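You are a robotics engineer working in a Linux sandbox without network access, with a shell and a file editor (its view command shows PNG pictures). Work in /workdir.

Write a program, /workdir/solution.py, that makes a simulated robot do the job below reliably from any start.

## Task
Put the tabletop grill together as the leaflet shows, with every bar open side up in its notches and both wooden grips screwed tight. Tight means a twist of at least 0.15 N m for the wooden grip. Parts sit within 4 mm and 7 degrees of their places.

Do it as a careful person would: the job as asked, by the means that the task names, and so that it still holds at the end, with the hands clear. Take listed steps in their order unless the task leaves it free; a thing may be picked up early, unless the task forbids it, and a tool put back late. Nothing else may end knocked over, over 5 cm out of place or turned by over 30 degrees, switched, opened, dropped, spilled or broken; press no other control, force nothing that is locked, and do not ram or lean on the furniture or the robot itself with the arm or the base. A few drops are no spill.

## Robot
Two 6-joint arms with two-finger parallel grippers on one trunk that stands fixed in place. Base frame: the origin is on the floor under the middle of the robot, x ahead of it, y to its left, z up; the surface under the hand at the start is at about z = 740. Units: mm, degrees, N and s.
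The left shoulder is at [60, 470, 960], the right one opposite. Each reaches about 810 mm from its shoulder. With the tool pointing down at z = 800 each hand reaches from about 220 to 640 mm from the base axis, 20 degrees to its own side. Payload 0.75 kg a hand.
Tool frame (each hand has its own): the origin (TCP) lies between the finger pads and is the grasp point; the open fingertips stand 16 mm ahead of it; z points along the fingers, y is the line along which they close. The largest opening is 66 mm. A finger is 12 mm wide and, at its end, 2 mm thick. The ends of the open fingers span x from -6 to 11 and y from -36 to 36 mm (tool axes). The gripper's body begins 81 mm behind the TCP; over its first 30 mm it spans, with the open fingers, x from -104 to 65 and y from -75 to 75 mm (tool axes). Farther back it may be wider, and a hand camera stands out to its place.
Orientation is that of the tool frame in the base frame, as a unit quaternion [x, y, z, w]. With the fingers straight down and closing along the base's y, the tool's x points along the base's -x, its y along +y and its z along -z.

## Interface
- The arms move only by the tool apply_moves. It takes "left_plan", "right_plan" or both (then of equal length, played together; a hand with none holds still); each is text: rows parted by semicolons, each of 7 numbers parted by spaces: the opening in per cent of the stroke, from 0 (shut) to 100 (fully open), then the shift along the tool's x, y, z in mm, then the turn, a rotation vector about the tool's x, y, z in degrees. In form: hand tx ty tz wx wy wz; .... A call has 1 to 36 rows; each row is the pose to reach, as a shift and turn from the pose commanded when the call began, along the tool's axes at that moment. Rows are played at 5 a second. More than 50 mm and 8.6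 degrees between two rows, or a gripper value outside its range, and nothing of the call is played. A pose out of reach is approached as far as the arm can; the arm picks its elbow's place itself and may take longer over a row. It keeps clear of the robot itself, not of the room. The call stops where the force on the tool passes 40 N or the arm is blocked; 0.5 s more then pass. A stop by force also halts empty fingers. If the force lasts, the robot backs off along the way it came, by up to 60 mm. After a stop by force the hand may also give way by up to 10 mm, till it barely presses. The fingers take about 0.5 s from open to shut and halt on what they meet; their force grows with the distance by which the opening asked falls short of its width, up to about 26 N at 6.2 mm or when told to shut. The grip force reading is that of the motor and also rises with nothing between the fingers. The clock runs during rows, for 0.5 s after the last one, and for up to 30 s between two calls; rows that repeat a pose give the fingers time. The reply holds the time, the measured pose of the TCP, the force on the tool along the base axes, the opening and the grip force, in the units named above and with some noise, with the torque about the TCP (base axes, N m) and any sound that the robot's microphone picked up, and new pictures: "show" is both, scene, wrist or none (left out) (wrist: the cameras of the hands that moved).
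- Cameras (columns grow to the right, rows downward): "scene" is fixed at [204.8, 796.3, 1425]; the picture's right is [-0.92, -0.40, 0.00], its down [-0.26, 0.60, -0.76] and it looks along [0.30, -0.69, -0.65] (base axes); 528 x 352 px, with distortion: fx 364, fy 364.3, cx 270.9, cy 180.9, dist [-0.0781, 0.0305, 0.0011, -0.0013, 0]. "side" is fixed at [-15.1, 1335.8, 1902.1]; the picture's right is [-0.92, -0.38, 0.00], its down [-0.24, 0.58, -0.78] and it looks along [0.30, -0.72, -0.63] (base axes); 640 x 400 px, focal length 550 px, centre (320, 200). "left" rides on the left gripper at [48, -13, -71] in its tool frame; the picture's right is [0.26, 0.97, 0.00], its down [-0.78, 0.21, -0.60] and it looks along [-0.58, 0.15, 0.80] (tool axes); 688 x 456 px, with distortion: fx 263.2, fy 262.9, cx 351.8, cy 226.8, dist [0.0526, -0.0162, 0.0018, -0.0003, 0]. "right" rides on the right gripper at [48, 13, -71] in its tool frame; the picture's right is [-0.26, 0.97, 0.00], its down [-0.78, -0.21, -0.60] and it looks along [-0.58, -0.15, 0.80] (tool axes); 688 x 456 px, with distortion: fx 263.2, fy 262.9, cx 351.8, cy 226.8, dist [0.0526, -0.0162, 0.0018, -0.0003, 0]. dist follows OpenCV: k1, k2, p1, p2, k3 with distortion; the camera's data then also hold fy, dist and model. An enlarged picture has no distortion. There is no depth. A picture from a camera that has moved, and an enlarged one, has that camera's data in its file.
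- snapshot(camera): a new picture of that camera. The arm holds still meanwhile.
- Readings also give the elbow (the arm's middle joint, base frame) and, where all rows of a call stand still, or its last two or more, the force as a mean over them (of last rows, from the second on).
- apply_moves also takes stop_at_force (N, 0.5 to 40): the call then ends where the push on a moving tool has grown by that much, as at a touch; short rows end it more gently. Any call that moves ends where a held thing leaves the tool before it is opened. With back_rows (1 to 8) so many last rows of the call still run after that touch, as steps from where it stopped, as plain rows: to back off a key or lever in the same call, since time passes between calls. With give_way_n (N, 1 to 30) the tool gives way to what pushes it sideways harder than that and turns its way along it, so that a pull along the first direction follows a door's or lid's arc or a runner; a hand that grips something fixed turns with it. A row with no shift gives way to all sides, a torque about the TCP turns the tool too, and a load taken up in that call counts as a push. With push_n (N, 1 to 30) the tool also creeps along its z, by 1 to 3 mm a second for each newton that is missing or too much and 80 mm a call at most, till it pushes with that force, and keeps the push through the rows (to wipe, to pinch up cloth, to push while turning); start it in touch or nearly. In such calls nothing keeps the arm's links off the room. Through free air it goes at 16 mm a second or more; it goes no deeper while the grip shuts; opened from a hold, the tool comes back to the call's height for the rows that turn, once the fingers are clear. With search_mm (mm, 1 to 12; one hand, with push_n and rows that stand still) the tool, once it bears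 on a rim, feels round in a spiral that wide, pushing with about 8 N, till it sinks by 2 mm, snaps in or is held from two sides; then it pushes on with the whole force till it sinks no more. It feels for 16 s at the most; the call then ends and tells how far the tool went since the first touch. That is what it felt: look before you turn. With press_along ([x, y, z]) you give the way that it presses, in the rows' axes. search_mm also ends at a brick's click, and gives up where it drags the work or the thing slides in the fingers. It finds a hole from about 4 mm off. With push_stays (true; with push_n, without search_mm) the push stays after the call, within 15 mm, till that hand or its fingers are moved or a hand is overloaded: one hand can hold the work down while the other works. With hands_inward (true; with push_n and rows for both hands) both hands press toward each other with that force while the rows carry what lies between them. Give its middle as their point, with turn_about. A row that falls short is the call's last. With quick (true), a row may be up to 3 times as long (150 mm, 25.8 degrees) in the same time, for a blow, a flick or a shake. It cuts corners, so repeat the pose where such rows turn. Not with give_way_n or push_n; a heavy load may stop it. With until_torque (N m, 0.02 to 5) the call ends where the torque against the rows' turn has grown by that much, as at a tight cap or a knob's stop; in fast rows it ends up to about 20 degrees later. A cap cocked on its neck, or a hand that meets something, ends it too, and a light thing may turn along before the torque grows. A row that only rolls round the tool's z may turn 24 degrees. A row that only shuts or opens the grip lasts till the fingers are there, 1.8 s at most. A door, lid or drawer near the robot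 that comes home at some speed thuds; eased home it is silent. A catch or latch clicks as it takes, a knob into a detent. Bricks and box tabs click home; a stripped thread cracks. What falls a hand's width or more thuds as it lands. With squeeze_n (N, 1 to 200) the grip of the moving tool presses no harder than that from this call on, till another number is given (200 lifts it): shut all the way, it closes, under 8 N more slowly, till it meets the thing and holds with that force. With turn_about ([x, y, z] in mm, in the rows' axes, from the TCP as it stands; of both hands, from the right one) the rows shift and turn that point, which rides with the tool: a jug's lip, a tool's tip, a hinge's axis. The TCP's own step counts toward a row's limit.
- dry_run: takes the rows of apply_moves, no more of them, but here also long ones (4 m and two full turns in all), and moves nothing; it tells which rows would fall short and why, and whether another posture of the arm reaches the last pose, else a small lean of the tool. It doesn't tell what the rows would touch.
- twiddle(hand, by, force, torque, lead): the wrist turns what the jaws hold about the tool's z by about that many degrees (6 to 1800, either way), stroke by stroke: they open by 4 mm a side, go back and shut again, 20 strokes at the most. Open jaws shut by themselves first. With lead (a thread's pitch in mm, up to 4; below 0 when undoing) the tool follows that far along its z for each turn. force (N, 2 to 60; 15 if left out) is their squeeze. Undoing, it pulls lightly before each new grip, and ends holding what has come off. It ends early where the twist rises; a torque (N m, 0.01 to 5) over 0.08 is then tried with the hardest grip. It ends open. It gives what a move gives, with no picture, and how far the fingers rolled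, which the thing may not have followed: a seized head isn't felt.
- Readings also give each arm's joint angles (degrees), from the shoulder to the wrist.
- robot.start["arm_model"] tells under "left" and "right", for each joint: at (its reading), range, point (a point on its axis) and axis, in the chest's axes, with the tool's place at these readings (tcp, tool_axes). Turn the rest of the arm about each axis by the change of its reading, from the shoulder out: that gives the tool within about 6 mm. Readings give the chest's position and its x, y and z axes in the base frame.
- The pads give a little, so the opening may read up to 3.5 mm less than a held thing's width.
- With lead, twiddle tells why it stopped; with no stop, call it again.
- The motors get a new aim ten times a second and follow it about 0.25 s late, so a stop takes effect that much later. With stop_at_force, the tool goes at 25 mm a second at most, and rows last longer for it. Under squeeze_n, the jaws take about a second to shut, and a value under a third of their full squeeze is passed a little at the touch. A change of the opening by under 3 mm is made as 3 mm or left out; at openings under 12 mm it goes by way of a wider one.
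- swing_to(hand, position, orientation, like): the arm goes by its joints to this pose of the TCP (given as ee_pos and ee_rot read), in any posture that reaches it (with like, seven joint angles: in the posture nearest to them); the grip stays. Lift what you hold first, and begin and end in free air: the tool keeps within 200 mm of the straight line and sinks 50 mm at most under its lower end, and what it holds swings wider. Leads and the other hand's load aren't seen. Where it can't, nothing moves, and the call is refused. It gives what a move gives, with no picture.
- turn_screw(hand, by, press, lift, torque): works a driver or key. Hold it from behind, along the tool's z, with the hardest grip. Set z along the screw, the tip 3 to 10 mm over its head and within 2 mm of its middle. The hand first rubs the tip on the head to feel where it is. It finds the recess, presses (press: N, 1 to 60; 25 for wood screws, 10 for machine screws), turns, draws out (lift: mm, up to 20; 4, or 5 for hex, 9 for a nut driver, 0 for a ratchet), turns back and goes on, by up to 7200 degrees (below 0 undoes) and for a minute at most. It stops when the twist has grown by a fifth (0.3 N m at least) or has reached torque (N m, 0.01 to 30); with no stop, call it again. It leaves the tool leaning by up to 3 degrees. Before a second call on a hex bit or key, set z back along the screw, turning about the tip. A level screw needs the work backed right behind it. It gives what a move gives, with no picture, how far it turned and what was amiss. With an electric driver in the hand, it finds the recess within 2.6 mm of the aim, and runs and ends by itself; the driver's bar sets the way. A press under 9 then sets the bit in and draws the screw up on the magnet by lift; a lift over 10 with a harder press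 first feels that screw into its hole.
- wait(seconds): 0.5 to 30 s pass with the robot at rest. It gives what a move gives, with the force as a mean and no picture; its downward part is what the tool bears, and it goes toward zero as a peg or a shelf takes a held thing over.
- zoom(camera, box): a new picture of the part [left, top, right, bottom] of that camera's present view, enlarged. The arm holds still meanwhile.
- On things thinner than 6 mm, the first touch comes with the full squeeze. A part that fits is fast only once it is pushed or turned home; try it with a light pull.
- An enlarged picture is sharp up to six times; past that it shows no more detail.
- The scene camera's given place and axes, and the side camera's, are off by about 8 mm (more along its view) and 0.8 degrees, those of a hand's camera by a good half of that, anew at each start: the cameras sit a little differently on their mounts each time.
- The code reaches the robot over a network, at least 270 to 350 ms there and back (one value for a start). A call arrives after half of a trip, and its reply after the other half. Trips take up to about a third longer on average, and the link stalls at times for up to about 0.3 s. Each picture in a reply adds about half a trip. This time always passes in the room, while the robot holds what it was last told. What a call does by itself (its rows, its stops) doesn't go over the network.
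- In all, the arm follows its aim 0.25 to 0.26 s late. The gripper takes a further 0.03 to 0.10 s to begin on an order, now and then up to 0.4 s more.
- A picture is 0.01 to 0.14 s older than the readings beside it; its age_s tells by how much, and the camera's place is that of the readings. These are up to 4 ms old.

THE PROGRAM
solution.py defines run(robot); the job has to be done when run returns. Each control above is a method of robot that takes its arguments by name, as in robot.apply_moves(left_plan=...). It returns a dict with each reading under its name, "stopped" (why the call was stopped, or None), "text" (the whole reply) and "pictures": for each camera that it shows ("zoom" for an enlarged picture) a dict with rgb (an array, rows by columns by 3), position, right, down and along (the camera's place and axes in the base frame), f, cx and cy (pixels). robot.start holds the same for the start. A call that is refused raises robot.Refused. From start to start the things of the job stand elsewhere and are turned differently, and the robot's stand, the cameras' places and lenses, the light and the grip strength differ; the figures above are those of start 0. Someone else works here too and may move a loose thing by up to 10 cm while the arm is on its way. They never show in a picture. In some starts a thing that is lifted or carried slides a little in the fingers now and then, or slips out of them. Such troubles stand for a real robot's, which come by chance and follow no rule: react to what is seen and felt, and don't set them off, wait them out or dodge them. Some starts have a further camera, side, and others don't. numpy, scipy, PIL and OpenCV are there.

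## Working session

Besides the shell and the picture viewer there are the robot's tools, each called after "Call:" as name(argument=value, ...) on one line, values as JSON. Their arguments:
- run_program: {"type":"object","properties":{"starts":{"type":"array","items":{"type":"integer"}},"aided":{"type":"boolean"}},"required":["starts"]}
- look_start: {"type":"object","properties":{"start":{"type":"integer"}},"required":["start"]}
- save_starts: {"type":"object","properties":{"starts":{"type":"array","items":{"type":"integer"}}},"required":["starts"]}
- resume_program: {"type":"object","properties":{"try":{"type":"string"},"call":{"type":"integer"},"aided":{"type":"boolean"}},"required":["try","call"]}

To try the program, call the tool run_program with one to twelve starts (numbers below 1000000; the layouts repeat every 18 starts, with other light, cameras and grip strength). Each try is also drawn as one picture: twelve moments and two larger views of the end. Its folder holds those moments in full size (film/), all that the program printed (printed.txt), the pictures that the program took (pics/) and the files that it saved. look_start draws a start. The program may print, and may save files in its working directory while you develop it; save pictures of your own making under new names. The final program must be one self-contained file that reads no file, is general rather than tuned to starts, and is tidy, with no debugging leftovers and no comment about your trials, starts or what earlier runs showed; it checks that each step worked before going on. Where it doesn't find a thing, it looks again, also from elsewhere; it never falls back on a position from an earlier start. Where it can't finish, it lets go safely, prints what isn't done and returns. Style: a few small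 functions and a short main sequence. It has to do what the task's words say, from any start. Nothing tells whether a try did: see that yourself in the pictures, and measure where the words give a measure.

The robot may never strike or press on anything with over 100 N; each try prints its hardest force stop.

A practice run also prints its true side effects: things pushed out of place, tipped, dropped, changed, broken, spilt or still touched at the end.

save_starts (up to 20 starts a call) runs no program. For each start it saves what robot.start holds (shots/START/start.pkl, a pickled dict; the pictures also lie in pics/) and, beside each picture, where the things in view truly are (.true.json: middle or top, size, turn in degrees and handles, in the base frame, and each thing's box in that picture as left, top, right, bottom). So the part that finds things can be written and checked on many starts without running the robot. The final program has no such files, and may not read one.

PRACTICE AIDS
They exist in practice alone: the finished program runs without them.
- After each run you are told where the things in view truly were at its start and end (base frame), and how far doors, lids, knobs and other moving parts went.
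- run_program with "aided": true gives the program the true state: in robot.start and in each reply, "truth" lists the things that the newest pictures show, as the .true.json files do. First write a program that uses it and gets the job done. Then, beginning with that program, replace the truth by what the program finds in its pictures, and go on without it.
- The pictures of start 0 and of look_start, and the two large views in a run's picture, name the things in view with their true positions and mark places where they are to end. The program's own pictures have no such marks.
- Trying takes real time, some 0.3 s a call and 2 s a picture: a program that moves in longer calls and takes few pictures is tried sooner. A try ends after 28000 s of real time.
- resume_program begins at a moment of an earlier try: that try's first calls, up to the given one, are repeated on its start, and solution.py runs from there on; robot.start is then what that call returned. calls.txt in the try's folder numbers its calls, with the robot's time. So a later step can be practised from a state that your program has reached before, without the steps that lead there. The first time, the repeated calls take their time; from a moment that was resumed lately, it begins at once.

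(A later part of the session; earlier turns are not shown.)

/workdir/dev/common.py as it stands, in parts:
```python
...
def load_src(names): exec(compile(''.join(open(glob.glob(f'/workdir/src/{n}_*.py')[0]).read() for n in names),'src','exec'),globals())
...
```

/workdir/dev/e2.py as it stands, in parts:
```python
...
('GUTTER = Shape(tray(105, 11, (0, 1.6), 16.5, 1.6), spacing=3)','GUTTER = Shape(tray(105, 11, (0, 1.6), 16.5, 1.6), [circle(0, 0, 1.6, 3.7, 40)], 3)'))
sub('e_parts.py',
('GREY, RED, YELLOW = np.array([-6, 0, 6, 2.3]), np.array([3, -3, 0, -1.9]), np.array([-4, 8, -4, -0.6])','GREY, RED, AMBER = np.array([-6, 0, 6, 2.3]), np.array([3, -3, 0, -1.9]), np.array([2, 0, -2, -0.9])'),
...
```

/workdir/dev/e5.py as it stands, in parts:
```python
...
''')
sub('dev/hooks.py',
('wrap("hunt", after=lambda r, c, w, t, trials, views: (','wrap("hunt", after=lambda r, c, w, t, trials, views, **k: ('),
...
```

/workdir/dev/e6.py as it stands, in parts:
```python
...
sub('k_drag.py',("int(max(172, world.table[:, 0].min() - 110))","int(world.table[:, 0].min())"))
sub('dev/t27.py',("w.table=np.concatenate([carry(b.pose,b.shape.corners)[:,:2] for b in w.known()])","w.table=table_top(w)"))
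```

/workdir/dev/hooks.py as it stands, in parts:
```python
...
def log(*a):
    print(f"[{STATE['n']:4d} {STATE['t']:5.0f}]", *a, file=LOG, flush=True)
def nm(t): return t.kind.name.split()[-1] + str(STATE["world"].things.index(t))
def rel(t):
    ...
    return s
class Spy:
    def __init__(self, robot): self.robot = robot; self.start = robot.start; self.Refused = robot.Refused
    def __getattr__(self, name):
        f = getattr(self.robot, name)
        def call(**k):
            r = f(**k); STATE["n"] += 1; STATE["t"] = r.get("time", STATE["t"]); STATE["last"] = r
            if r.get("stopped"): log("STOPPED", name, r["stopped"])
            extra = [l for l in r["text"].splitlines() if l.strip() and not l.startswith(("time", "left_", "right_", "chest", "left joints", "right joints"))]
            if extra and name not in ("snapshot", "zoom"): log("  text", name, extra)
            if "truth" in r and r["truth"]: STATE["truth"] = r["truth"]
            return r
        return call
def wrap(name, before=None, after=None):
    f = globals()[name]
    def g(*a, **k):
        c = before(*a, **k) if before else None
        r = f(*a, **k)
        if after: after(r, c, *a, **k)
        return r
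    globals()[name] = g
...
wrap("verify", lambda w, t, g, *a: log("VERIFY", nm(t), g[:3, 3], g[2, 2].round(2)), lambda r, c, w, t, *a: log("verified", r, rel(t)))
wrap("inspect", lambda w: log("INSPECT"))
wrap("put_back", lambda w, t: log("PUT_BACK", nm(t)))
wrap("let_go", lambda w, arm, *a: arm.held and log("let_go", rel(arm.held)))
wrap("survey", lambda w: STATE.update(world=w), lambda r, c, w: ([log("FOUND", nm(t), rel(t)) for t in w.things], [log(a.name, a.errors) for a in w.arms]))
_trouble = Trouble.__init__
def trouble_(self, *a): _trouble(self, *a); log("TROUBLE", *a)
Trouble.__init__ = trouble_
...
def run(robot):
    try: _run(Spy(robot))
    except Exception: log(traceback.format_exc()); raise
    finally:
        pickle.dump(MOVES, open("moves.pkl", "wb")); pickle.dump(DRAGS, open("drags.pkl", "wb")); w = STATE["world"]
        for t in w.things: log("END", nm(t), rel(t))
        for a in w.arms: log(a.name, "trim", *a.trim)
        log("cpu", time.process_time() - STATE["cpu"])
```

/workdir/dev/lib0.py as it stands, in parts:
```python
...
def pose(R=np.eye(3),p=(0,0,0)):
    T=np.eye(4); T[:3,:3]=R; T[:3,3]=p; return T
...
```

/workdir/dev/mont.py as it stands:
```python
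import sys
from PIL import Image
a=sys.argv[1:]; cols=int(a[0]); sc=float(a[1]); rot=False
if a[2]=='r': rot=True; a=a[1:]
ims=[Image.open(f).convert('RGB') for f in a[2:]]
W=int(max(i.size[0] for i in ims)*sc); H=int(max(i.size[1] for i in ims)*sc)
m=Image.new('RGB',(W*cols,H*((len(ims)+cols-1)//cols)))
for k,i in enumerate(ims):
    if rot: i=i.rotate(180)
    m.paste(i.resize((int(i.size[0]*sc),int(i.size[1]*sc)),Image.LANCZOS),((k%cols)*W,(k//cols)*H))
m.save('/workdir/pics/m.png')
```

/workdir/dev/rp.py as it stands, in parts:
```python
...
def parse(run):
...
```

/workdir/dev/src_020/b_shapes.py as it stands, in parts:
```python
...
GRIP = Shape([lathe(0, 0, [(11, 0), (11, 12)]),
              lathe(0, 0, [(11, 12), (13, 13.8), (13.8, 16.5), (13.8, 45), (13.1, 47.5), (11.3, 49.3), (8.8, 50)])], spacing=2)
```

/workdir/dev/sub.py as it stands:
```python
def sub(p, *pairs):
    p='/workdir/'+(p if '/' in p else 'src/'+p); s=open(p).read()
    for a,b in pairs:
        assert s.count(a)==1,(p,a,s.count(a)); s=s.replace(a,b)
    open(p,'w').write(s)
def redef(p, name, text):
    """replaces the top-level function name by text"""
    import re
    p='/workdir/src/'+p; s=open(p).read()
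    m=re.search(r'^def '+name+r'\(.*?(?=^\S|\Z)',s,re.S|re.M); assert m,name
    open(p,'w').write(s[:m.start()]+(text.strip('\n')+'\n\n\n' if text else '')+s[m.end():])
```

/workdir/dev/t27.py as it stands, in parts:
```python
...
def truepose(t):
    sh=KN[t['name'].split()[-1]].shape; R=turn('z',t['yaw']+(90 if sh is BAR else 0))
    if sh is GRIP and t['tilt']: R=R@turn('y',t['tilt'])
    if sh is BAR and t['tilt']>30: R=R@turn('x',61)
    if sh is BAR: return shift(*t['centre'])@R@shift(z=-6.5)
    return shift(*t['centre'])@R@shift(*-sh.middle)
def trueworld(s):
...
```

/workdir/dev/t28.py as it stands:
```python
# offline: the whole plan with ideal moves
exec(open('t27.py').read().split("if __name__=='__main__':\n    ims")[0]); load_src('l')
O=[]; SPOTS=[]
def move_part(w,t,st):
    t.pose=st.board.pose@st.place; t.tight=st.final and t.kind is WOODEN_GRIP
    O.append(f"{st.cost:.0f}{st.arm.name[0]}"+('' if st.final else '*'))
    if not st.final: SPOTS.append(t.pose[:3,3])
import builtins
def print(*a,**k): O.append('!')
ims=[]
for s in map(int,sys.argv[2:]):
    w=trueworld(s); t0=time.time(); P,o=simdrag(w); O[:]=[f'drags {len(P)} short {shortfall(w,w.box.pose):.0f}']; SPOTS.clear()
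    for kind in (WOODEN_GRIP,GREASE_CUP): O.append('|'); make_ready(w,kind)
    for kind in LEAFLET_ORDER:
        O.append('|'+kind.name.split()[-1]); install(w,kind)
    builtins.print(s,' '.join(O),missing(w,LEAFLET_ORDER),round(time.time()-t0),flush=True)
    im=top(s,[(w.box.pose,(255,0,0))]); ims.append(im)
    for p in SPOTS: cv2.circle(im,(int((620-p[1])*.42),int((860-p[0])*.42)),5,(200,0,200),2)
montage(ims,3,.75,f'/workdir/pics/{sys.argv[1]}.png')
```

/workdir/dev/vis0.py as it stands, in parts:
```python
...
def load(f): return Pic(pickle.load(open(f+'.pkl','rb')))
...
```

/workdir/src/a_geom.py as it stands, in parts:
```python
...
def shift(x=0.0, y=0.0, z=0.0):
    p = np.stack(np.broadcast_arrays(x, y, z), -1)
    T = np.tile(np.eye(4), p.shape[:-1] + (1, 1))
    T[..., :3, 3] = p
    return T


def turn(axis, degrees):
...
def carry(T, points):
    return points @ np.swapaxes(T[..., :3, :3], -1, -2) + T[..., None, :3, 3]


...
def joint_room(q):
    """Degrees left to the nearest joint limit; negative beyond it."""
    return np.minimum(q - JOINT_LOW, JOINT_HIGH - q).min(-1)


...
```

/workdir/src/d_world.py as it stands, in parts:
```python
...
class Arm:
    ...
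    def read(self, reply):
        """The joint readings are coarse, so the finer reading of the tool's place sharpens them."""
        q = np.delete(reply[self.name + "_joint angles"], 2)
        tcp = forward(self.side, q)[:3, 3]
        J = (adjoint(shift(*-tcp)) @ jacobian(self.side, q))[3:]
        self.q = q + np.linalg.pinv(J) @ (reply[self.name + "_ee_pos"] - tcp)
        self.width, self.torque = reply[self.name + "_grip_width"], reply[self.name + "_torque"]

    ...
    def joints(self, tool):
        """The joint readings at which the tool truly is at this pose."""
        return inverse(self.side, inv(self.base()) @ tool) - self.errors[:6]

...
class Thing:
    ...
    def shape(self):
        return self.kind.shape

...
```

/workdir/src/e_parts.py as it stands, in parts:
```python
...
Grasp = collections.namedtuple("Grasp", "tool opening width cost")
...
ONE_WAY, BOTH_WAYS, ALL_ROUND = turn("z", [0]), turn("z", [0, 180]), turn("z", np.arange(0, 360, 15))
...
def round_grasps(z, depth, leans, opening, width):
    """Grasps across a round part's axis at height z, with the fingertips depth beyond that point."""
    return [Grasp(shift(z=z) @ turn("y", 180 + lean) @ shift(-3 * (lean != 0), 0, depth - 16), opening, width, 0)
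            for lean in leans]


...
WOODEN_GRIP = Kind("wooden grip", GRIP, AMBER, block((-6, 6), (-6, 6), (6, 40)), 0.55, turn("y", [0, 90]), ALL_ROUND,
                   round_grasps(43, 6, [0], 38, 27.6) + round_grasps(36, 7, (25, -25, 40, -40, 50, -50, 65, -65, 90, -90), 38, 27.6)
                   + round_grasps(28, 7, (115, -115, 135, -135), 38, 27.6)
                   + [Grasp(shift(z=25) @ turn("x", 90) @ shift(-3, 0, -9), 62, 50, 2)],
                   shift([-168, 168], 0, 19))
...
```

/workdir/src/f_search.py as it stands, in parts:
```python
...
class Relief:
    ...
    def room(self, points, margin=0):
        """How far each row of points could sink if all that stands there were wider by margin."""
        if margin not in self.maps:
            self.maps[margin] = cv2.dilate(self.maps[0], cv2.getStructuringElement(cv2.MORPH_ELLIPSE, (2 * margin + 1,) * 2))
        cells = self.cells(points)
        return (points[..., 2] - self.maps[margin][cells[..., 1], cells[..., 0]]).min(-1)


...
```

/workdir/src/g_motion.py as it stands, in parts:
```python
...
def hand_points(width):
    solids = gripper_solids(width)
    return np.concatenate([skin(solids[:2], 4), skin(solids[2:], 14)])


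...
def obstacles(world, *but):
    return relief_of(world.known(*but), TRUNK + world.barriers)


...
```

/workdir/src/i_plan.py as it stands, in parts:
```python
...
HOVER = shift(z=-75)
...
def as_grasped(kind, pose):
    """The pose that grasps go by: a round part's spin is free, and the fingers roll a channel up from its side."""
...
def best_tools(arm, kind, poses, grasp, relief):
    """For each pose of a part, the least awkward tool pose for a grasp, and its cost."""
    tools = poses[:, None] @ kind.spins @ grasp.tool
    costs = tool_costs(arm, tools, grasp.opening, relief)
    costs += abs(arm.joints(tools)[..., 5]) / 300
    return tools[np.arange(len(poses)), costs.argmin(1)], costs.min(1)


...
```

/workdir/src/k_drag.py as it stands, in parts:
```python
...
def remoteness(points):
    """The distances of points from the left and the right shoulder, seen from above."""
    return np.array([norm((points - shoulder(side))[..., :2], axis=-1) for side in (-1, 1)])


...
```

```bash
cd /workdir/dev; cat > t47.py <<'E'
exec(open('t27.py').read().split("if __name__=='__main__':\n    ims")[0]); load_src('l')
np.set_printoptions(precision=2,suppress=True,linewidth=200)
for s in (3,21,39):
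  for f in glob.glob(f'/workdir/shots/{s}/pics/*.true.json'):
    for t in json.load(open(f))['things']:
        if 'grip' in t['name'] and t['tilt']: print(s,t, truepose(t)[:3,2])
E
python3 t47.py | cut -c1-400; ls ../runs/020_start39/v004*; grep -n "grip16" ../runs/020_start39/log.txt | sed -n 1,60p | cut -c1-220
```

```text
3 {'name': 'wooden grip', 'centre': [724.0, -276.0, 754.0], 'size': [28.0, 28.0, 50.0], 'yaw': 169.0, 'tilt': 90, 'foot_top_z': [736.0, 772.0], 'box': [342, 91, 359, 104]} [-0.98  0.19  0.  ]
3 {'name': 'wooden grip', 'centre': [724.0, -276.0, 754.0], 'size': [28.0, 28.0, 50.0], 'yaw': 169.0, 'tilt': 90, 'foot_top_z': [736.0, 772.0], 'box': [359, 226, 372, 244]} [-0.98  0.19  0.  ]
3 {'name': 'wooden grip', 'centre': [724.0, -276.0, 754.0], 'size': [28.0, 28.0, 50.0], 'yaw': 169.0, 'tilt': 90, 'foot_top_z': [736.0, 772.0]} [-0.98  0.19  0.  ]
3 {'name': 'wooden grip', 'centre': [724.0, -276.0, 754.0], 'size': [28.0, 28.0, 50.0], 'yaw': 169.0, 'tilt': 90, 'foot_top_z': [736.0, 772.0]} [-0.98  0.19  0.  ]
21 {'name': 'wooden grip', 'centre': [724.0, -276.0, 754.0], 'size': [28.0, 28.0, 50.0], 'yaw': 169.0, 'tilt': 90, 'foot_top_z': [736.0, 772.0], 'box': [352, 324, 378, 353]} [-0.98  0.19  0.  ]
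21 {'name': 'wooden grip', 'centre': [724.0, -276.0, 754.0], 'size': [28.0, 28.0, 50.0], 'yaw': 169.0, 'tilt': 90, 'foot_top_z': [736.0, 772.0], 'box': [359, 229, 372, 247]} [-0.98  0.19  0.  ]
21 {'name': 'wooden grip', 'centre': [724.0, -276.0, 754.0], 'size': [28.0, 28.0, 50.0], 'yaw': 169.0, 'tilt': 90, 'foot_top_z': [736.0, 772.0], 'box': [269, 332, 299, 350]} [-0.98  0.19  0.  ]
21 {'name': 'wooden grip', 'centre': [724.0, -276.0, 754.0], 'size': [28.0, 28.0, 50.0], 'yaw': 169.0, 'tilt': 90, 'foot_top_z': [736.0, 772.0]} [-0.98  0.19  0.  ]
39 {'name': 'wooden grip', 'centre': [724.0, -276.0, 754.0], 'size': [28.0, 28.0, 50.0], 'yaw': 169.0, 'tilt': 90, 'foot_top_z': [736.0, 772.0], 'box': [322, 114, 335, 124]} [-0.98  0.19  0.  ]
39 {'name': 'wooden grip', 'centre': [724.0, -276.0, 754.0], 'size': [28.0, 28.0, 50.0], 'yaw': 169.0, 'tilt': 90, 'foot_top_z': [736.0, 772.0], 'box': [348, 179, 359, 192]} [-0.98  0.19  0.  ]
39 {'name': 'wooden grip', 'centre': [724.0, -276.0, 754.0], 'size': [28.0, 28.0, 50.0], 'yaw': 169.0, 'tilt': 90, 'foot_top_z': [736.0, 772.0]} [-0.98  0.19  0.  ]
39 {'name': 'wooden grip', 'centre': [724.0, -276.0, 754.0], 'size': [28.0, 28.0, 50.0], 'yaw': 169.0, 'tilt': 90, 'foot_top_z': [736.0, 772.0]} [-0.98  0.19  0.  ]
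../runs/020_start39/v0041.jpg
../runs/020_start39/v0044.jpg
../runs/020_start39/v0047.jpg
23:[  26    49]   hunt grip16 1 lost
28:[  26    49] FIND grip16 (np.float64(540.2090653205934), np.float64(-249.28393705496887))
35:[  29    84]   hunt grip16 3 lost
60:[  41   116]   hunt grip16 3 c=[ 720.6 -278.2  763.5] yaw=85.2 tilt=86.5
61:[  41   116] VERIFY grip16 [ 717.33 -302.98  761.96] 0.06
64:[  44   123]   hunt grip16 7 c=[ 727.1 -276.3  754.1] yaw=86.6 tilt=90.0
82:[  44   123] FOUND grip16 c=[ 727.1 -276.3  754.1] yaw=86.6 tilt=90.0
87:[  47   150]   see 47 left f275 firebox0:851/0.77/0.6 board1:125/0.65/0.1 pan3:438/0.76/0.5 cup4:131/0.69/0.1 gutter5!:64/0.20/0.2 bearer6:199/0.67/0.3 bearer7:178/0.68/0.2 bar14!:252/0.25/0.0 grip15:82/0.68/0.1 grip1
108:[  68   197]   see 68 left f275 firebox0:538/0.78/0.2 board1:117/0.68/0.5 pan3:296/0.75/0.8 cup4:129/0.70/0.1 gutter5!:65/0.38/0.2 bearer6:181/0.64/0.4 bearer7:151/0.67/0.1 bar14!:227/0.33/0.1 grip15:81/0.77/0.1 grip
127:[  87   243]   see 87 left f275 firebox0:548/0.72/1.1 board1:151/0.72/0.4 pan3:347/0.76/0.7 cup4:140/0.69/0.1 gutter5!:99/0.28/0.2 bearer6:214/0.76/0.4 bearer7:166/0.64/0.2 bar14!:237/0.26/0.6 grip15:82/0.81/0.2 grip
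151:[ 111   288]   see 111 left f275 firebox0:558/0.76/1.0 board1:244/0.70/0.6 pan3:487/0.73/0.8 cup4:147/0.72/0.1 gutter5!:116/0.34/0.0 bearer6:250/0.80/0.3 bearer7:196/0.70/0.2 bar14!:338/0.44/0.6 grip15:81/0.79/0.1 gr
171:[ 129   322] route grip16 inf left [  0.  -0.   0.   4.   0. -37.] goal
174:[ 133   361]   see 133 right f275 board1:70/0.97/0.7 cup4:56/0.96/0.2 gutter5:66/0.79/0.2 bearer7:52/0.96/0.1 grip15:94/0.97/0.3 grip16:74/0.89/0.4
205:[ 159   410] route grip16 inf left [  0.  -0.   0.   4.   0. -37.] goal
209:[ 163   445]   see 163 left f275 firebox0:393/0.63/0.6 board1:187/0.55/0.6 cup4:155/0.67/0.2 gutter5:116/0.69/0.4 bearer6:183/0.63/0.3 bearer7:144/0.63/0.2 bar14!:199/0.40/1.0 grip15:83/0.90/0.6 grip16!:80/0.18/0.1
246:[ 195   504] route grip16 inf left [  0.  -0.   0.   4.   0. -37.] goal
247:[ 195   504] route grip16 inf left [  0.  -0.   0.   4.   0. -37.] relay [410.  67. 790.] 1.0
249:[ 195   504] route grip16 inf left [  0.  -0.   0.   4.   0. -37.] relay [425.  47. 790.] 1.0
251:[ 195   504] route grip16 inf left [  0.  -0.   0.   4.   0. -37.] relay [412.  60. 790.] 1.0
253:[ 195   504] route grip16 inf left [  0.  -0.   0.   4.   0. -37.] relay [399. 138. 790.] 1.0
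255:[ 195   504] route grip16 inf left [  0.  -0.   0.   4.   0. -37.] relay [415.  56. 790.] 1.0
257:[ 195   504] route grip16 inf left [  0.  -0.   0.   4.   0. -37.] relay [424.  32. 790.] 1.0
259:[ 195   504] route grip16 inf left [  0.  -0.   0.   4.   0. -37.] relay [325.  16. 757.] 1.0
308:[ 240   630]   see 240 right f275 board1:73/1.00/0.9 cup4:154/0.97/0.3 gutter5:87/0.90/0.2 bearer6:34/0.91/0.2 bearer7:54/0.87/0.2 bar14!:139/0.34/1.8 grip16!:92/0.04/0.0
416:[ 337   853]   see 337 right f275 firebox0:37/0.89/0.5 board1:125/0.88/1.7 gutter5:265/0.82/0.2 bearer7:181/0.89/0.7 bar14:331/0.75/0.1 grip16!:78/0.19/0.1
756:[ 616  1389] route grip16 inf left [  0.  -0.   0.   4.   0. -37.] relay [477. 337. 748.] 1.0
768:[ 629  1436]   see 629 left f275 firebox0:51/0.73/0.2 board1:54/0.62/0.3 gutter5:229/0.66/0.5 bar14!:345/0.35/0.2 grip15:67/0.68/1.3 grip16!:37/0.00/0.0
784:[ 644  1463]   see 642 left f275 firebox0:186/0.71/0.5 board1:343/0.61/0.5 gutter5!:249/0.52/0.1 bar14!:345/0.37/0.0 grip16!:56/0.02/0.0
849:[ 690  1604]   see 690 right f407 firebox0:89/0.89/1.9 board1:214/1.00/0.9 gutter5:280/0.63/0.3 bar14:452/0.76/1.0 grip16!:55/0.01/0.0
854:[ 693  1614]   see 693 right f681 board1!:69/0.40/1.1 grip16!:67/0.00/0.0
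860:[ 693  1614] route grip16 inf left [  0.  -0.   0.   4.   0. -37.] relay [494. 376. 748.] 1.0
863:[ 697  1638]   see 697 right f275 board1:33/1.00/1.3 grip15:79/0.71/0.7 grip16!:99/0.07/0.1
893:[ 721  1681] route grip16 inf left [  0.  -0.   0.   4.   0. -37.] relay [496. 328. 748.] 1.0
919:[ 748  1744]   see 746 right f275 firebox0:615/0.70/0.6 board1:194/0.91/0.3 gutter5:263/0.63/0.1 bearer6:42/0.58/0.0 bearer7:42/0.73/0.1 bar8:109/0.66/0.1 bar9:363/0.72/0.1 bar14!:383/0.55/1.8 grip16!:70/0.03/0.1
925:[ 748  1744] route grip16 inf left [  0.  -0.   0.   4.   0. -37.] relay [512. 367. 748.] 1.0
928:[ 751  1756]   see 751 right f275 firebox0:30/1.00/0.9 board1:181/1.00/0.6 gutter5:376/0.90/0.1 bar14:345/0.75/0.4 grip15:82/0.98/0.3 grip16!:90/0.12/0.1
978:[ 803  1877] route grip16 inf left [  0.  -0.   0.   4.   0. -37.] goal
980:[ 803  1877] route grip16 inf left [  0.  -0.   0.   4.   0. -37.] goal
982:[ 803  1877] route grip16 inf left [  0.  -0.   0.   4.   0. -37.] goal
1017:[ 825  1939] END grip16 c=[ 727.2 -276.5  753.6] yaw=71.9 tilt=90.0
```

```bash
cd /workdir/runs/020_start39; python3 ../../dev/mont.py 2 0.9 v0044.jpg v0133.jpg v0163.jpg v0240.jpg; sed -n 83,86p log.txt | cut -c1-200; sed -n 160,182p log.txt | cut -c1-260
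```

```text
[  44   123] left [-1.26  0.08 -0.07  3.47 -0.24  1.62 -0.04 -0.03  0.    0.58 -1.2   0.32  0.16  0.04  0.03 -0.51 -1.    3.2 ]
[  44   123] right [-0.23 -0.15 -0.01  1.09 -1.98 -2.8  -0.02  0.15 -0.   -3.54 -3.61  0.71  0.27 -0.45 -0.54  2.06 -0.42  0.73]
[  44   123] DRAG [-75. -53.] [617.86  83.79] -90.2 to [589.39  89.67] -84.3
[  45   147]     move left 7 err [ 0.72 -0.75 -0.51] 0.39 dq [-0.01  0.53 -0.9   0.13  0.41 -0.33] F [-19.9, 11.4, -2.5] w 66.0
[ 121   306]     nudge left moved [-17.24 -10.02   0.15] err [-11.54  -3.12   0.23] max 12.3 elbow 79 F [8.9, -1.1, -1.2]
[ 122   308]     nudge left moved [-3.08 -2.95 -0.24] err [-14.71  -6.09  -0.01] max 16.2 elbow 78 F [-17.4, 21.0, 5.4]
[ 123   309]     nudge left moved [ 2.9  -1.86 -0.04] err [-11.78  -7.91  -0.04] max 14.7 elbow 77 F [-20.1, 12.2, 6.0]
[ 125   314]     move left 6 err [ 0.24  0.94 -0.02] 0.22 dq [-0.09 -0.13  0.24  0.01 -0.13 -0.31] F [-2.0, 1.3, -5.3] w 18.4
[ 126   316]     move left 4 err [-0.65  1.32 -0.83] 0.20 dq [-0.04 -0.4   0.85  0.03 -0.64 -0.12] F [-1.2, 1.4, -6.5] w 66.0
[ 127   320]     move left 6 err [-1.96  1.46 -0.88] 0.21 dq [ 0.07 -0.75  1.35  0.07 -0.64  0.4 ] F [-1.4, 0.5, -8.9] w 66.0
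[ 129   322]   see 129 left f275 board1:288/0.78/0.5 gutter5:204/0.69/0.4 bearer6:215/0.67/0.2 bearer7:231/0.75/0.1 bar14:345/0.67/0.2
[ 129   322]   hunt firebox0 5 c=[401.6  77.8 787.5] yaw=-79.2 tilt=0.0
[ 129   322] relocated firebox0 c=[401.6  77.8 787.5] yaw=-79.2 tilt=0.0
[ 129   322] DRAGGED [401.58  77.76] -79.2 short 0.0
[ 129   322] route grip15 21.2 right [  0. -25.   0.  -2.   0. -29.] relay [417.  29. 790.] 1.0
[ 129   322] route grip16 inf left [  0.  -0.   0.   4.   0. -37.] goal
[ 129   322] pick grip15 c=[ 663.9 -338.5  774.2] yaw=-1.9 tilt=0.2
[ 131   360]     move right 10 err [-0.18 -0.33 -0.66] 0.23 dq [ 0.03  0.05  0.02 -0.23  0.02  0.35] F [15.9, 2.8, -2.7] w 66.0
[ 133   361]   see 133 right f275 board1:70/0.97/0.7 cup4:56/0.96/0.2 gutter5:66/0.79/0.2 bearer7:52/0.96/0.1 grip15:94/0.97/0.3 grip16:74/0.89/0.4
[ 134   365]     move right 4 err [-1.56  1.56 -0.32] 0.55 dq [ 0.07 -0.16  0.35  0.49 -0.11  0.11] F [-14.2, -3.5, 1.8] w 38.1
[ 135   366]     nudge right moved [ 1.46 -2.45 -0.83] err [-0.09 -0.94 -1.15] max 1.1 elbow 71 F [-15.5, -2.9, 0.6]
[ 136   368]     nudge right moved [0.22 0.32 1.17] err [ 0.04 -0.61 -0.02] max 0.6 elbow 70 F [-14.4, -3.8, 1.2]
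[ 137   369]     nudge right moved [ 4.42  2.23 -9.56] err [-0.1   0.69  0.53] max 0.9 elbow 69 F [-14.1, -3.5, 2.5]
[ 138   371]     nudge right moved [ 4.35  0.51 -8.67] err [0.39 0.23 0.75] max 0.6 elbow 68 F [-14.3, -2.8, 3.7]
[ 139   372]     nudge right moved [ 1.74 -0.04 -7.62] err [-0.83 -0.42 -0.6 ] max 1.0 elbow 67 F [-16.3, -2.9, 1.5]
[ 140   374] picked w 26.2 [ 0.   -0.    0.   -0.89  0.   -0.46]
[ 140   374] lower grip15
```

View /workdir/pics/m.png

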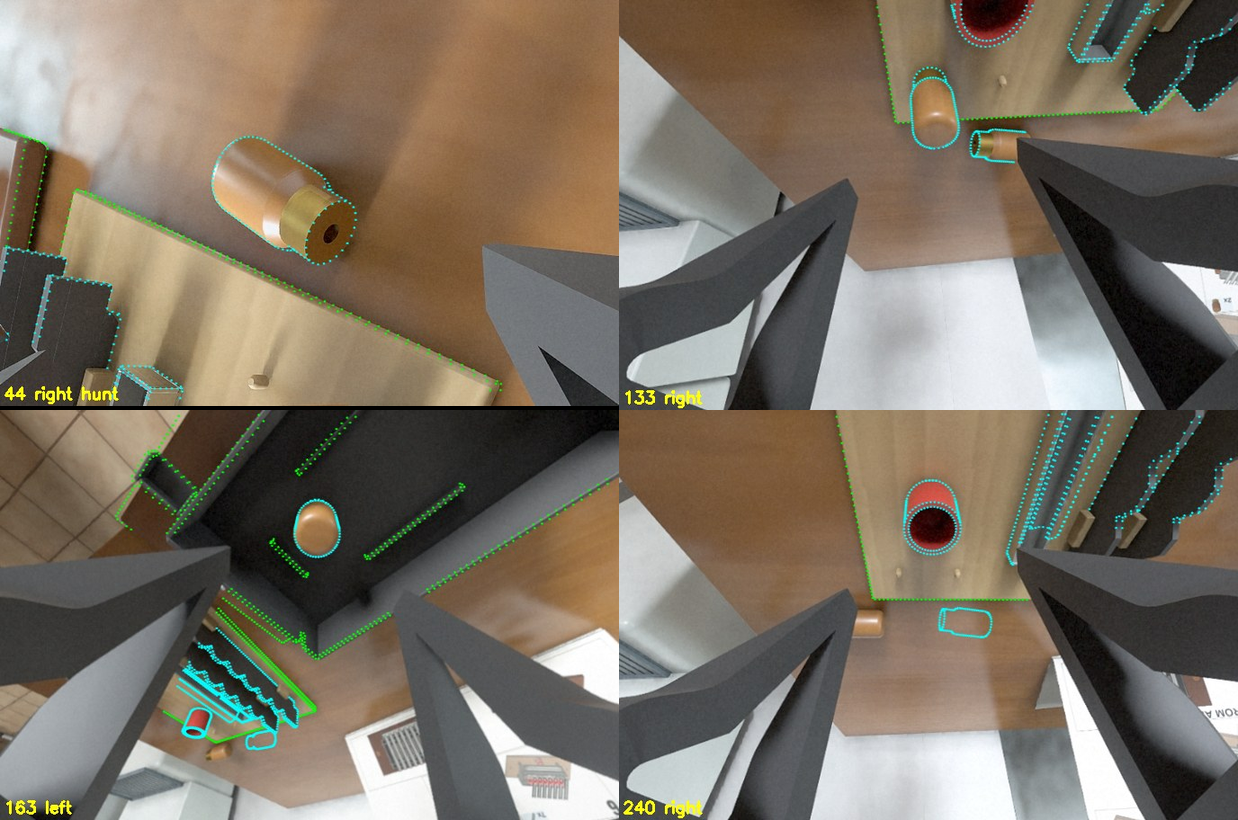

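```bash
cd /workdir/dev; cat > t46.py <<'E'
exec(open('common.py').read()); load_src('abcdefghijkl'); exec(open('rp.py').read())
np.set_printoptions(precision=1,suppress=True,linewidth=200)
calls,view,state=parse('020_start39'); w=state(245)
w.table=np.concatenate([w.table,w.table*(0,1)+(346,0)])
t=w.things[16]; a=w.arms[1]
for xy in((727.1,-276.3),(724,-370)):
  P=shift(*xy,754.1)@turn('z',79)@turn('y',90)@shift(z=-25); t.pose=P
  relief=obstacles(w,t); gr=t.kind.grasps; ways=[(a,g) for a in w.arms for g in gr]
  print('begin',np.array([best_tools(a,t.kind,as_grasped(t.kind,t.pose)[None],g,relief)[1][0] for a,g in ways]).reshape(2,-1))
  g=gr[-1]
  for T in as_grasped(t.kind,P)@ALL_ROUND@g.tool:
    if T[2,2]<-.3: print(T[:3,2],T[:3,0],a.joints(T),a.joints(T@HOVER),'room',relief.room(carry(T,hand_points(62)),1).round(1),relief.room(carry(T@HOVER,hand_points(66)),3).round(1))
E
timeout 500 python3 t46.py
```

```text
begin [[inf inf inf inf inf inf inf inf inf inf inf inf inf inf inf inf]
 [inf inf inf inf inf inf inf inf inf inf inf inf inf inf inf inf]]
[ 0.9 -0.2 -0.5] [-0.5  0.1 -0.9] [ 25.3  65.8  58.4 -88.8  32.7 110.2] [ 29.7  51.8  80.3 -98.2  36.5 124.5] room -26.0 7.1
[ 0.7 -0.1 -0.7] [-0.7  0.1 -0.7] [ 23.3  66.7  47.  -45.   36.9  66.7] [ 26.5  50.7  68.9 -52.9  35.1  77.9] room -0.9 36.7
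[ 0.5 -0.1 -0.9] [-0.9  0.2 -0.5] [ 21.   73.   27.5 -19.9  56.8  42.1] [ 23.   58.3  44.6 -21.4  55.3  45.3] room 5.0 62.0
[ 0.3 -0.  -1. ] [-0.9  0.2 -0.3] [18.7 71.1 27.5 -9.  70.5 34.3] [19.5 64.6 27.5 -8.9 77.  34.3] room 5.8 70.3
[ 0.  0. -1.] [-1.   0.2 -0. ] [16.5 70.5 27.5 -1.1 83.9 30.1] [16.5 64.4 27.5 -1.1 90.  30.1] room 7.1 82.1
[-0.3  0.  -1. ] [-0.9  0.2  0.3] [14.6 71.2 27.5  5.3 96.9 28. ] [ 14.   65.8  27.5   5.2 102.3  28. ] room 6.3 78.7
[-0.5  0.1 -0.9] [-0.9  0.2  0.5] [ 13.1  72.7  27.5  11.1 109.3  27.4] [ 12.   68.1  27.5  11.  113.9  27.4] room 6.0 71.0
[-0.7  0.1 -0.7] [-0.7  0.1  0.7] [ 11.9  74.9  27.5  17.1 121.   28.3] [ 10.6  71.2  27.5  16.8 124.9  28.2] room 6.3 59.4
[-0.9  0.2 -0.5] [-0.5  0.1  0.9] [ 11.1  77.6  27.5  23.8 132.2  30.8] [  9.6  74.9  27.5  23.3 135.3  30.6] room -26.6 10.9
begin [[inf inf inf inf inf inf inf inf inf inf inf inf inf inf inf inf]
 [inf inf inf inf inf inf inf inf inf inf inf inf inf inf inf 2.7]]
[ 0.9 -0.2 -0.5] [-0.5  0.1 -0.9] [  15.9   59.3   72.9 -112.2   26.6  129.9] [  19.6   46.1   93.1 -119.8   31.9  141.4] room -9.1 28.4
[ 0.7 -0.1 -0.7] [-0.7  0.1 -0.7] [ 14.3  58.9  63.5 -50.9  25.1  68.5] [ 16.9  44.1  82.2 -59.9  24.6  79.9] room 4.9 50.0
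[ 0.5 -0.1 -0.9] [-0.9  0.2 -0.5] [ 12.5  65.   44.  -17.5  46.3  35.1] [ 14.   49.6  61.7 -19.2  44.5  38.1] room 5.0 62.0
[ 0.3 -0.  -1. ] [-0.9  0.2 -0.3] [10.6 71.1 27.5 -7.  69.5 25.8] [11.3 64.3 27.5 -6.9 76.3 25.8] room 5.8 78.2
[ 0.  0. -1.] [-1.   0.2 -0. ] [ 9.  70.5 27.5 -1.1 84.  22.5] [ 9.  64.2 27.5 -1.1 90.3 22.5] room 7.1 82.1
[-0.3  0.  -1. ] [-0.9  0.2  0.3] [ 7.5 71.2 27.5  3.6 97.6 21. ] [  7.1  65.6  27.5   3.5 103.1  21. ] room 6.3 78.7
[-0.5  0.1 -0.9] [-0.9  0.2  0.5] [  6.4  72.7  27.5   7.9 110.4  20.6] [  5.6  68.1  27.5   7.7 115.2  20.6] room 6.0 71.0
[-0.7  0.1 -0.7] [-0.7  0.1  0.7] [  5.5  75.   27.5  12.2 122.6  21.3] [  4.5  71.3  27.5  12.  126.5  21.2] room 6.3 59.4
[-0.9  0.2 -0.5] [-0.5  0.1  0.9] [  4.9  77.8  27.5  17.3 134.3  23.4] [  3.8  74.9  27.5  16.9 137.3  23.2] room -26.6 10.9
```

```bash
cd /workdir/dev; python3 - <<'E'
exec(open('sub.py').read())
sub('dev/t27.py',("if sh is GRIP and t['tilt']: R=R@turn('y',t['tilt'])","if sh is GRIP and t['tilt']: R=R@turn('z',-90)@turn('y',t['tilt'])"))
E
cat > t48.py <<'E'
exec(open('t27.py').read().split("if __name__=='__main__':\n    ims")[0]); load_src('l')
np.set_printoptions(precision=1,suppress=True,linewidth=200)
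kind=WOODEN_GRIP
ends=[Grasp(shift(z=25) @ turn("z",a)@ turn("x", 90) @ shift(-3, 0, d), 62, 50, 2) for a,d in((7.5,-9),(0,-13),(7.5,-13))]
gr=kind.grasps+round_grasps(36,7,(57,-57),38,27.6)+ends
for s in (2,3,4,7,8,10,13,14,15,16,17):
    w=trueworld(s)
    t=[t for t in w.things if t.kind is kind and t.pose[2,2]<.5][0]; relief=obstacles(w,t)
    ways=[(a,g) for a in w.arms for g in gr]
    print(s,t.pose[:3,3],t.pose[:3,2], remoteness(t.pose[:3,3]))
    print(np.array([best_tools(a,kind,as_grasped(kind,t.pose)[None],g,relief)[1][0] for a,g in ways]).reshape(2,-1).min(0))
E
timeout 550 python3 t48.py
```

```text
2 [ 587.6 -418.7  762. ] [-0.4  0.9  0. ] [1033.5  530.1]
[inf inf inf inf inf inf inf inf inf 0.6 0.7 1.3 1.5 inf inf 1.6 inf inf inf 1.6 1.4]
3 [ 719.2 -300.5  754. ] [0.2 1.  0. ] [1014.1  680.7]
[inf inf inf inf inf inf inf inf inf inf inf inf inf inf inf inf inf inf inf inf inf]
4 [ 566.5 -334.   762. ] [-0.9  0.4  0. ] [950.2 524.4]
[inf inf inf inf inf 5.1 inf 4.2 4.2 1.4 2.4 inf 4.  inf inf 0.5 4.7 4.6 0.5 0.5 0.5]
7 [ 522.  -376.3  762. ] [-0.4  0.9  0. ] [964.2 471.4]
[inf inf inf inf inf inf inf inf inf 2.3 2.4 2.1 2.3 3.4 3.6 3.3 inf inf inf 1.3 1.4]
8 [ 574.1 -377.6  762. ] [-0.3  0.9  0. ] [991.4 522.4]
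[inf inf inf inf inf inf inf inf inf 2.2 2.2 2.2 1.4 2.8 3.  1.4 inf inf 3.4 1.4 1.4]
10 [ 656.3 -365.7  762. ] [0.7 0.7 0. ] [1026.6  605.4]
[inf inf inf inf inf inf inf inf inf inf inf 2.6 1.4 2.5 3.5 inf inf inf inf inf inf]
13 [ 500.6 -426.9  762. ] [0.7 0.8 0. ] [999.2 442.7]
[inf inf inf inf inf inf inf 1.5 inf 0.7 0.4 4.3 2.3 inf inf 1.4 inf inf 1.5 1.4 1.5]
14 [ 537.8 -495.   762. ] [-1.   0.1  0. ] [1076.9  478.5]
[inf inf inf inf inf 6.2 3.8 5.6 3.9 1.2 3.1 1.1 inf inf inf inf 6.5 4.3 inf inf inf]
15 [ 572.5 -499.6  759. ] [ 0.1  1.  -0.1] [1096.7  513.4]
[inf inf inf inf inf inf inf inf 4.7 7.3 inf 1.9 2.  2.9 3.1 inf inf inf inf inf inf]
16 [ 486.3 -523.1  754. ] [ 1.  -0.2  0. ] [1080.7  429.6]
[inf inf inf inf inf inf inf inf 1.3 2.8 0.3 inf inf inf inf 0.6 inf inf 0.6 0.5 0.6]
17 [ 583.9 -416.6  754. ] [-1.   0.1  0. ] [1029.8  526.6]
[inf inf inf 4.  inf 3.8 3.1 1.9 2.4 0.3 2.2 inf inf inf inf 0.6 inf inf 0.6 0.6 0.6]
```

```bash
cd /workdir/dev; cat > t49.py <<'E'
exec(open('t27.py').read().split("if __name__=='__main__':\n    ims")[0]); load_src('l')
np.set_printoptions(precision=1,suppress=True,linewidth=200)
kind=WOODEN_GRIP
w=trueworld(3); a=w.arms[1]
t=[t for t in w.things if t.kind is kind and t.pose[2,2]<.5][0]; relief=obstacles(w,t)
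print(w.barriers[0].min(0),w.barriers[0].max(0))
for p in w.things: print(p.kind.name,carry(p.pose,p.shape.corners).min(0),carry(p.pose,p.shape.corners).max(0))
for d in(-9,-13):
  g=Grasp(shift(z=25) @ turn("x", 90) @ shift(-3, 0, d), 62, 50, 2)
  for T in as_grasped(t.kind,t.pose)@turn('z',np.arange(0,360,3))@g.tool:
    if -.9<T[2,2]<-.6 and T[0,2]>0:
        H=carry(T,hand_points(62)); r=relief.room(H[:,None],1); k=r.argmin()
        print(d,round(np.degrees(np.arccos(-T[2,2]))),a.joints(T),joint_room(a.joints(T@HOVER)).round(),joint_room(a.joints(shift(z=30)@T)).round(),'room',r[k].round(1),H[k],hand_points(62)[k],relief.room(carry(T@HOVER,hand_points(66)),3).round(1))
E
timeout 550 python3 t49.py
```

```text
[ 773.5 -165.   740. ] [999. 335. 792.]
firebox [ 513.5 -105.   740. ] [718.5 275.  835. ]
parts board [ 374.9 -366.   740. ] [ 702.5 -129.9  759.5]
bar rack [399.  298.9 740. ] [634.9 547.8 762. ]
coal pan [ 374.2 -437.1  748.2] [ 551.8 -268.9  785.8]
grease cup [ 587. -327.  748.] [ 621. -293.  782.]
grease gutter [ 433.7 -248.7  747.8] [ 644.3 -219.3  764.2]
bar [415.  507.  744.2] [585. 585. 766.]
bar [417.7 315.3 750.2] [594.3 352.7 772. ]
bar [420.7 345.3 750.2] [597.3 382.7 772. ]
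bar [424.7 375.3 750.2] [601.3 412.7 772. ]
bar [427.7 405.3 750.2] [604.3 442.7 772. ]
bar [431.7 434.3 750.2] [608.3 471.7 772. ]
bar [434.7 464.3 750.2] [611.3 501.7 772. ]
bearer [ 410.  -198.5  747.5] [ 670.  -185.5  784.5]
bearer [ 412.  -160.5  747.5] [ 672.  -147.5  784.5]
wooden grip [ 647.2 -350.8  748. ] [ 674.8 -323.2  798. ]
wooden grip [ 708.4 -302.6  740.2] [ 741.4 -249.8  767.8]
-9 51 [ 23.9  63.7  56.7 -63.6  29.8  84. ] 19.0 8.0 room -31.5 [ 662.8 -321.7  766.5] [ 25.6 -56.6 -38.8] 23.2
-9 48 [ 23.5  64.   54.2 -54.5  31.1  74.9] 19.0 8.0 room -29.8 [ 659.7 -321.7  768.2] [ 28.8 -57.1 -40.9] 29.8
-9 45 [ 23.   64.6  51.3 -46.2  33.3  66.6] 19.0 7.0 room -27.0 [ 660.5 -321.9  771. ] [ 28.8 -57.1 -40.9] 34.7
-9 42 [ 22.6  65.5  47.9 -38.8  36.3  59.2] 18.0 6.0 room -24.2 [ 661.5 -322.1  773.8] [ 28.8 -57.1 -40.9] 41.7
-9 39 [ 22.1  66.8  43.7 -32.4  40.   52.8] 17.0 5.0 room -21.5 [ 662.6 -322.3  776.5] [ 28.8 -57.1 -40.9] 48.9
-9 36 [ 21.7  68.6  38.7 -26.9  44.5  47.3] 16.0 3.0 room -18.8 [ 663.8 -322.5  779.2] [ 28.8 -57.1 -40.9] 55.4
-9 33 [ 21.2  71.3  32.1 -22.2  50.1  42.5] 14.0 -0.0 room -16.2 [ 665.2 -322.8  781.8] [ 28.8 -57.1 -40.9] 59.3
-9 30 [ 20.7  73.   27.5 -18.8  54.9  39.2] 12.0 -4.0 room -12.3 [ 665.3 -323.6  785.7] [ 29.2 -57.9 -42.7] 58.4
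-9 27 [ 20.2  72.5  27.5 -16.2  57.6  37.3] 9.0 -4.0 room -9.8 [ 667.  -323.9  788.2] [ 29.2 -57.9 -42.7] 58.7
-13 51 [ 24.1  62.8  58.  -64.4  29.7  85. ] 19.0 9.0 room -25.9 [ 662.  -322.   772.1] [ 21.7 -57.  -38.9] 24.9
-13 48 [ 23.7  63.1  55.6 -55.2  31.   75.8] 19.0 9.0 room -23.3 [ 656.9 -322.6  774.7] [ 25.7 -58.6 -43.2] 30.7
-13 45 [ 23.2  63.7  52.7 -46.8  33.1  67.4] 20.0 8.0 room -20.4 [ 660.  -322.7  777.6] [ 24.4 -58.1 -41.8] 37.5
-13 42 [ 22.7  64.5  49.3 -39.2  36.   59.9] 19.0 7.0 room -20.6 [ 662.7 -321.7  777.4] [ 25.6 -56.6 -38.8] 43.5
-13 39 [ 22.3  65.8  45.3 -32.8  39.6  53.4] 18.0 6.0 room -18.4 [ 660.1 -321.8  779.6] [ 28.8 -57.1 -40.9] 49.6
-13 36 [ 21.8  67.5  40.4 -27.2  44.1  47.8] 17.0 4.0 room -15.6 [ 661.5 -322.1  782.4] [ 28.8 -57.1 -40.9] 57.1
-13 33 [ 21.3  70.   34.1 -22.5  49.5  43. ] 15.0 1.0 room -12.9 [ 663.  -322.4  785.1] [ 28.8 -57.1 -40.9] 63.1
-13 30 [ 20.8  72.7  27.5 -18.7  55.2  39.2] 13.0 -4.0 room -10.2 [ 664.7 -322.7  787.8] [ 28.8 -57.1 -40.9] 63.6
-13 27 [ 20.3  72.1  27.5 -16.2  57.9  37.2] 10.0 -4.0 room -7.7 [ 666.5 -323.   790.3] [ 28.8 -57.1 -40.9] 62.3
```

```bash
cd /workdir/dev; python3 - <<'E'
exec(open('sub.py').read())
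sub('e_parts.py',('''[Grasp(shift(z=25) @ turn("x", 90) @ shift(-3, 0, -9), 62, 50, 2)]''','''[Grasp(shift(z=25) @ turn("z", a) @ turn("x", 90) @ shift(-3, 0, -9), 62, 50, 2) for a in (0, 7.5)]'''))
E
(timeout 570 python3 t28.py a 3 0 10 2 > /tmp/a.txt 2>&1 &  timeout 570 python3 t28.py b 14 15 16 17 4 > /tmp/b.txt 2>&1; wait); cat /tmp/a.txt /tmp/b.txt
```

```text
3 drags 4 short 0 | 27r* 22l* 38r* 17r* | |pan 7r |cup 4r |gutter 3r |bearer 12r 7r |bar 3l 4l 3l 2l 3l 5l 2l |grip 7l 1r [] 54
0 drags 3 short 0 | 21r* 10l* 12r* | 21r* 11l* |pan 3r |cup 1l |gutter 6r |bearer 5r 3r |bar 2l 2l 2l 3l 3l 3l 2l |grip 1l 0r [] 60
10 drags 2 short 0 | 21r* 10l* 37r* ! 25l* 12r* | |pan 7r |cup 4r |gutter 3r |bearer 10r 5r |bar 4l 4l 2l 3l 2l 5l 2l |grip 1l 1r [] 55
2 drags 1 short 0 | 10r* 24r* 14r* | |pan 3r |cup 1r |gutter 1r |bearer 8r 3r |bar 11l 9l 4l 3l 3l 3l 2l |grip 1l 1r [] 61
14 drags 3 short 19 | 17r* | 17r* |pan 1r |cup 5l |gutter 12r* 2l |bearer 2r 2r |bar 12l* 1r 13l* 2r 12l* 2r 13l* 2r 13l* 2r 5l 2l |grip 1r 14r* 1r [] 92
15 drags 1 short 0 | 10r* 29r* 14r* | |pan 1r |cup 1r |gutter 1r |bearer 5r 2r |bar 14l* 3r 15l* 3r 11l 7l 4l 5l 2l |grip 1l 1r [] 81
16 drags 0 short 0 | 10r* 26r* 15r* | |pan 3r |cup 1r |gutter 2r |bearer 9r 3r |bar 15l 10l 5l 5l 3l 3l 2l |grip 1l 1r [] 76
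17 drags 2 short 0 | 20r* 10l* 15r* | 17r* |pan 5r |cup 4l |gutter 3r |bearer 9r 5r |bar 2l 3l 3l 4l 3l 4l 2l |grip 1l 1r [] 67
4 drags 3 short 0 | 10r* 17r* | |pan 6r |cup 1r |gutter 1r |bearer 14r* 3l 2r |bar 13l* 2r 14l* 3r 7l 3l 2l 3l 2l |grip 1l 1r [] 80
```

```bash
cd /workdir/dev; grep -n "7.5" ../src/e_parts.py; python3 - <<'E'
exec(open('sub.py').read())
s=open('hooks.py').read()
if 'Abort' not in s:
    sub('dev/hooks.py',('''            r = f(**k); STATE["n"] += 1;''','''            if STATE["t"] > 3000 or STATE.get("troubles", 0) > 16: log("ABORT"); raise Abort()
            r = f(**k); STATE["n"] += 1;'''),
    ('class Spy:','class Abort(Exception): pass\nclass Spy:'),
    ('log("TROUBLE", *a)','log("TROUBLE", *a); STATE["troubles"] = STATE.get("troubles", 0) + 1'),
    ('''    except Exception: log(traceback''','''    except Abort: print("aborted by the development hooks")
    except Exception: log(traceback'''),
    ('wrap("inspect",','wrap("reexamine", lambda w, t, *a: log("REEXAMINE", nm(t), t.misses, rel(t)))\nwrap("inspect",'),
    ('[log(a.name, a.errors) for a in w.arms]))','[log(a.name, a.errors) for a in w.arms], log("edge", w.table[:, 0].min())))'))
E
./mk.sh dev/hooks.py; cp -r ../src src_023; cat lg.sh
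```

```text
37:                pinches((-8, 0, 8), [0], 20, 22, 5.6), shift([0], 17.5, 50))
45:                      shift(0, [67.5, -32.5], 72))
48:                 shift(np.arange(-90, 91, 30), 17.5, 100) @ turn("z", 90))
52:                   + [Grasp(shift(z=25) @ turn("z", a) @ turn("x", 90) @ shift(-3, 0, -9), 62, 50, 2) for a in (0, 7.5)],
1994 solution.py
#!/bin/bash
# lg.sh run_start from to [width]: log lines of calls from..to
awk -v a=$2 -v b=$3 '{n=substr($0,2,4)+0} n>=a && n<=b' /workdir/runs/$1/log.txt | cut -c1-${4:-170}
```

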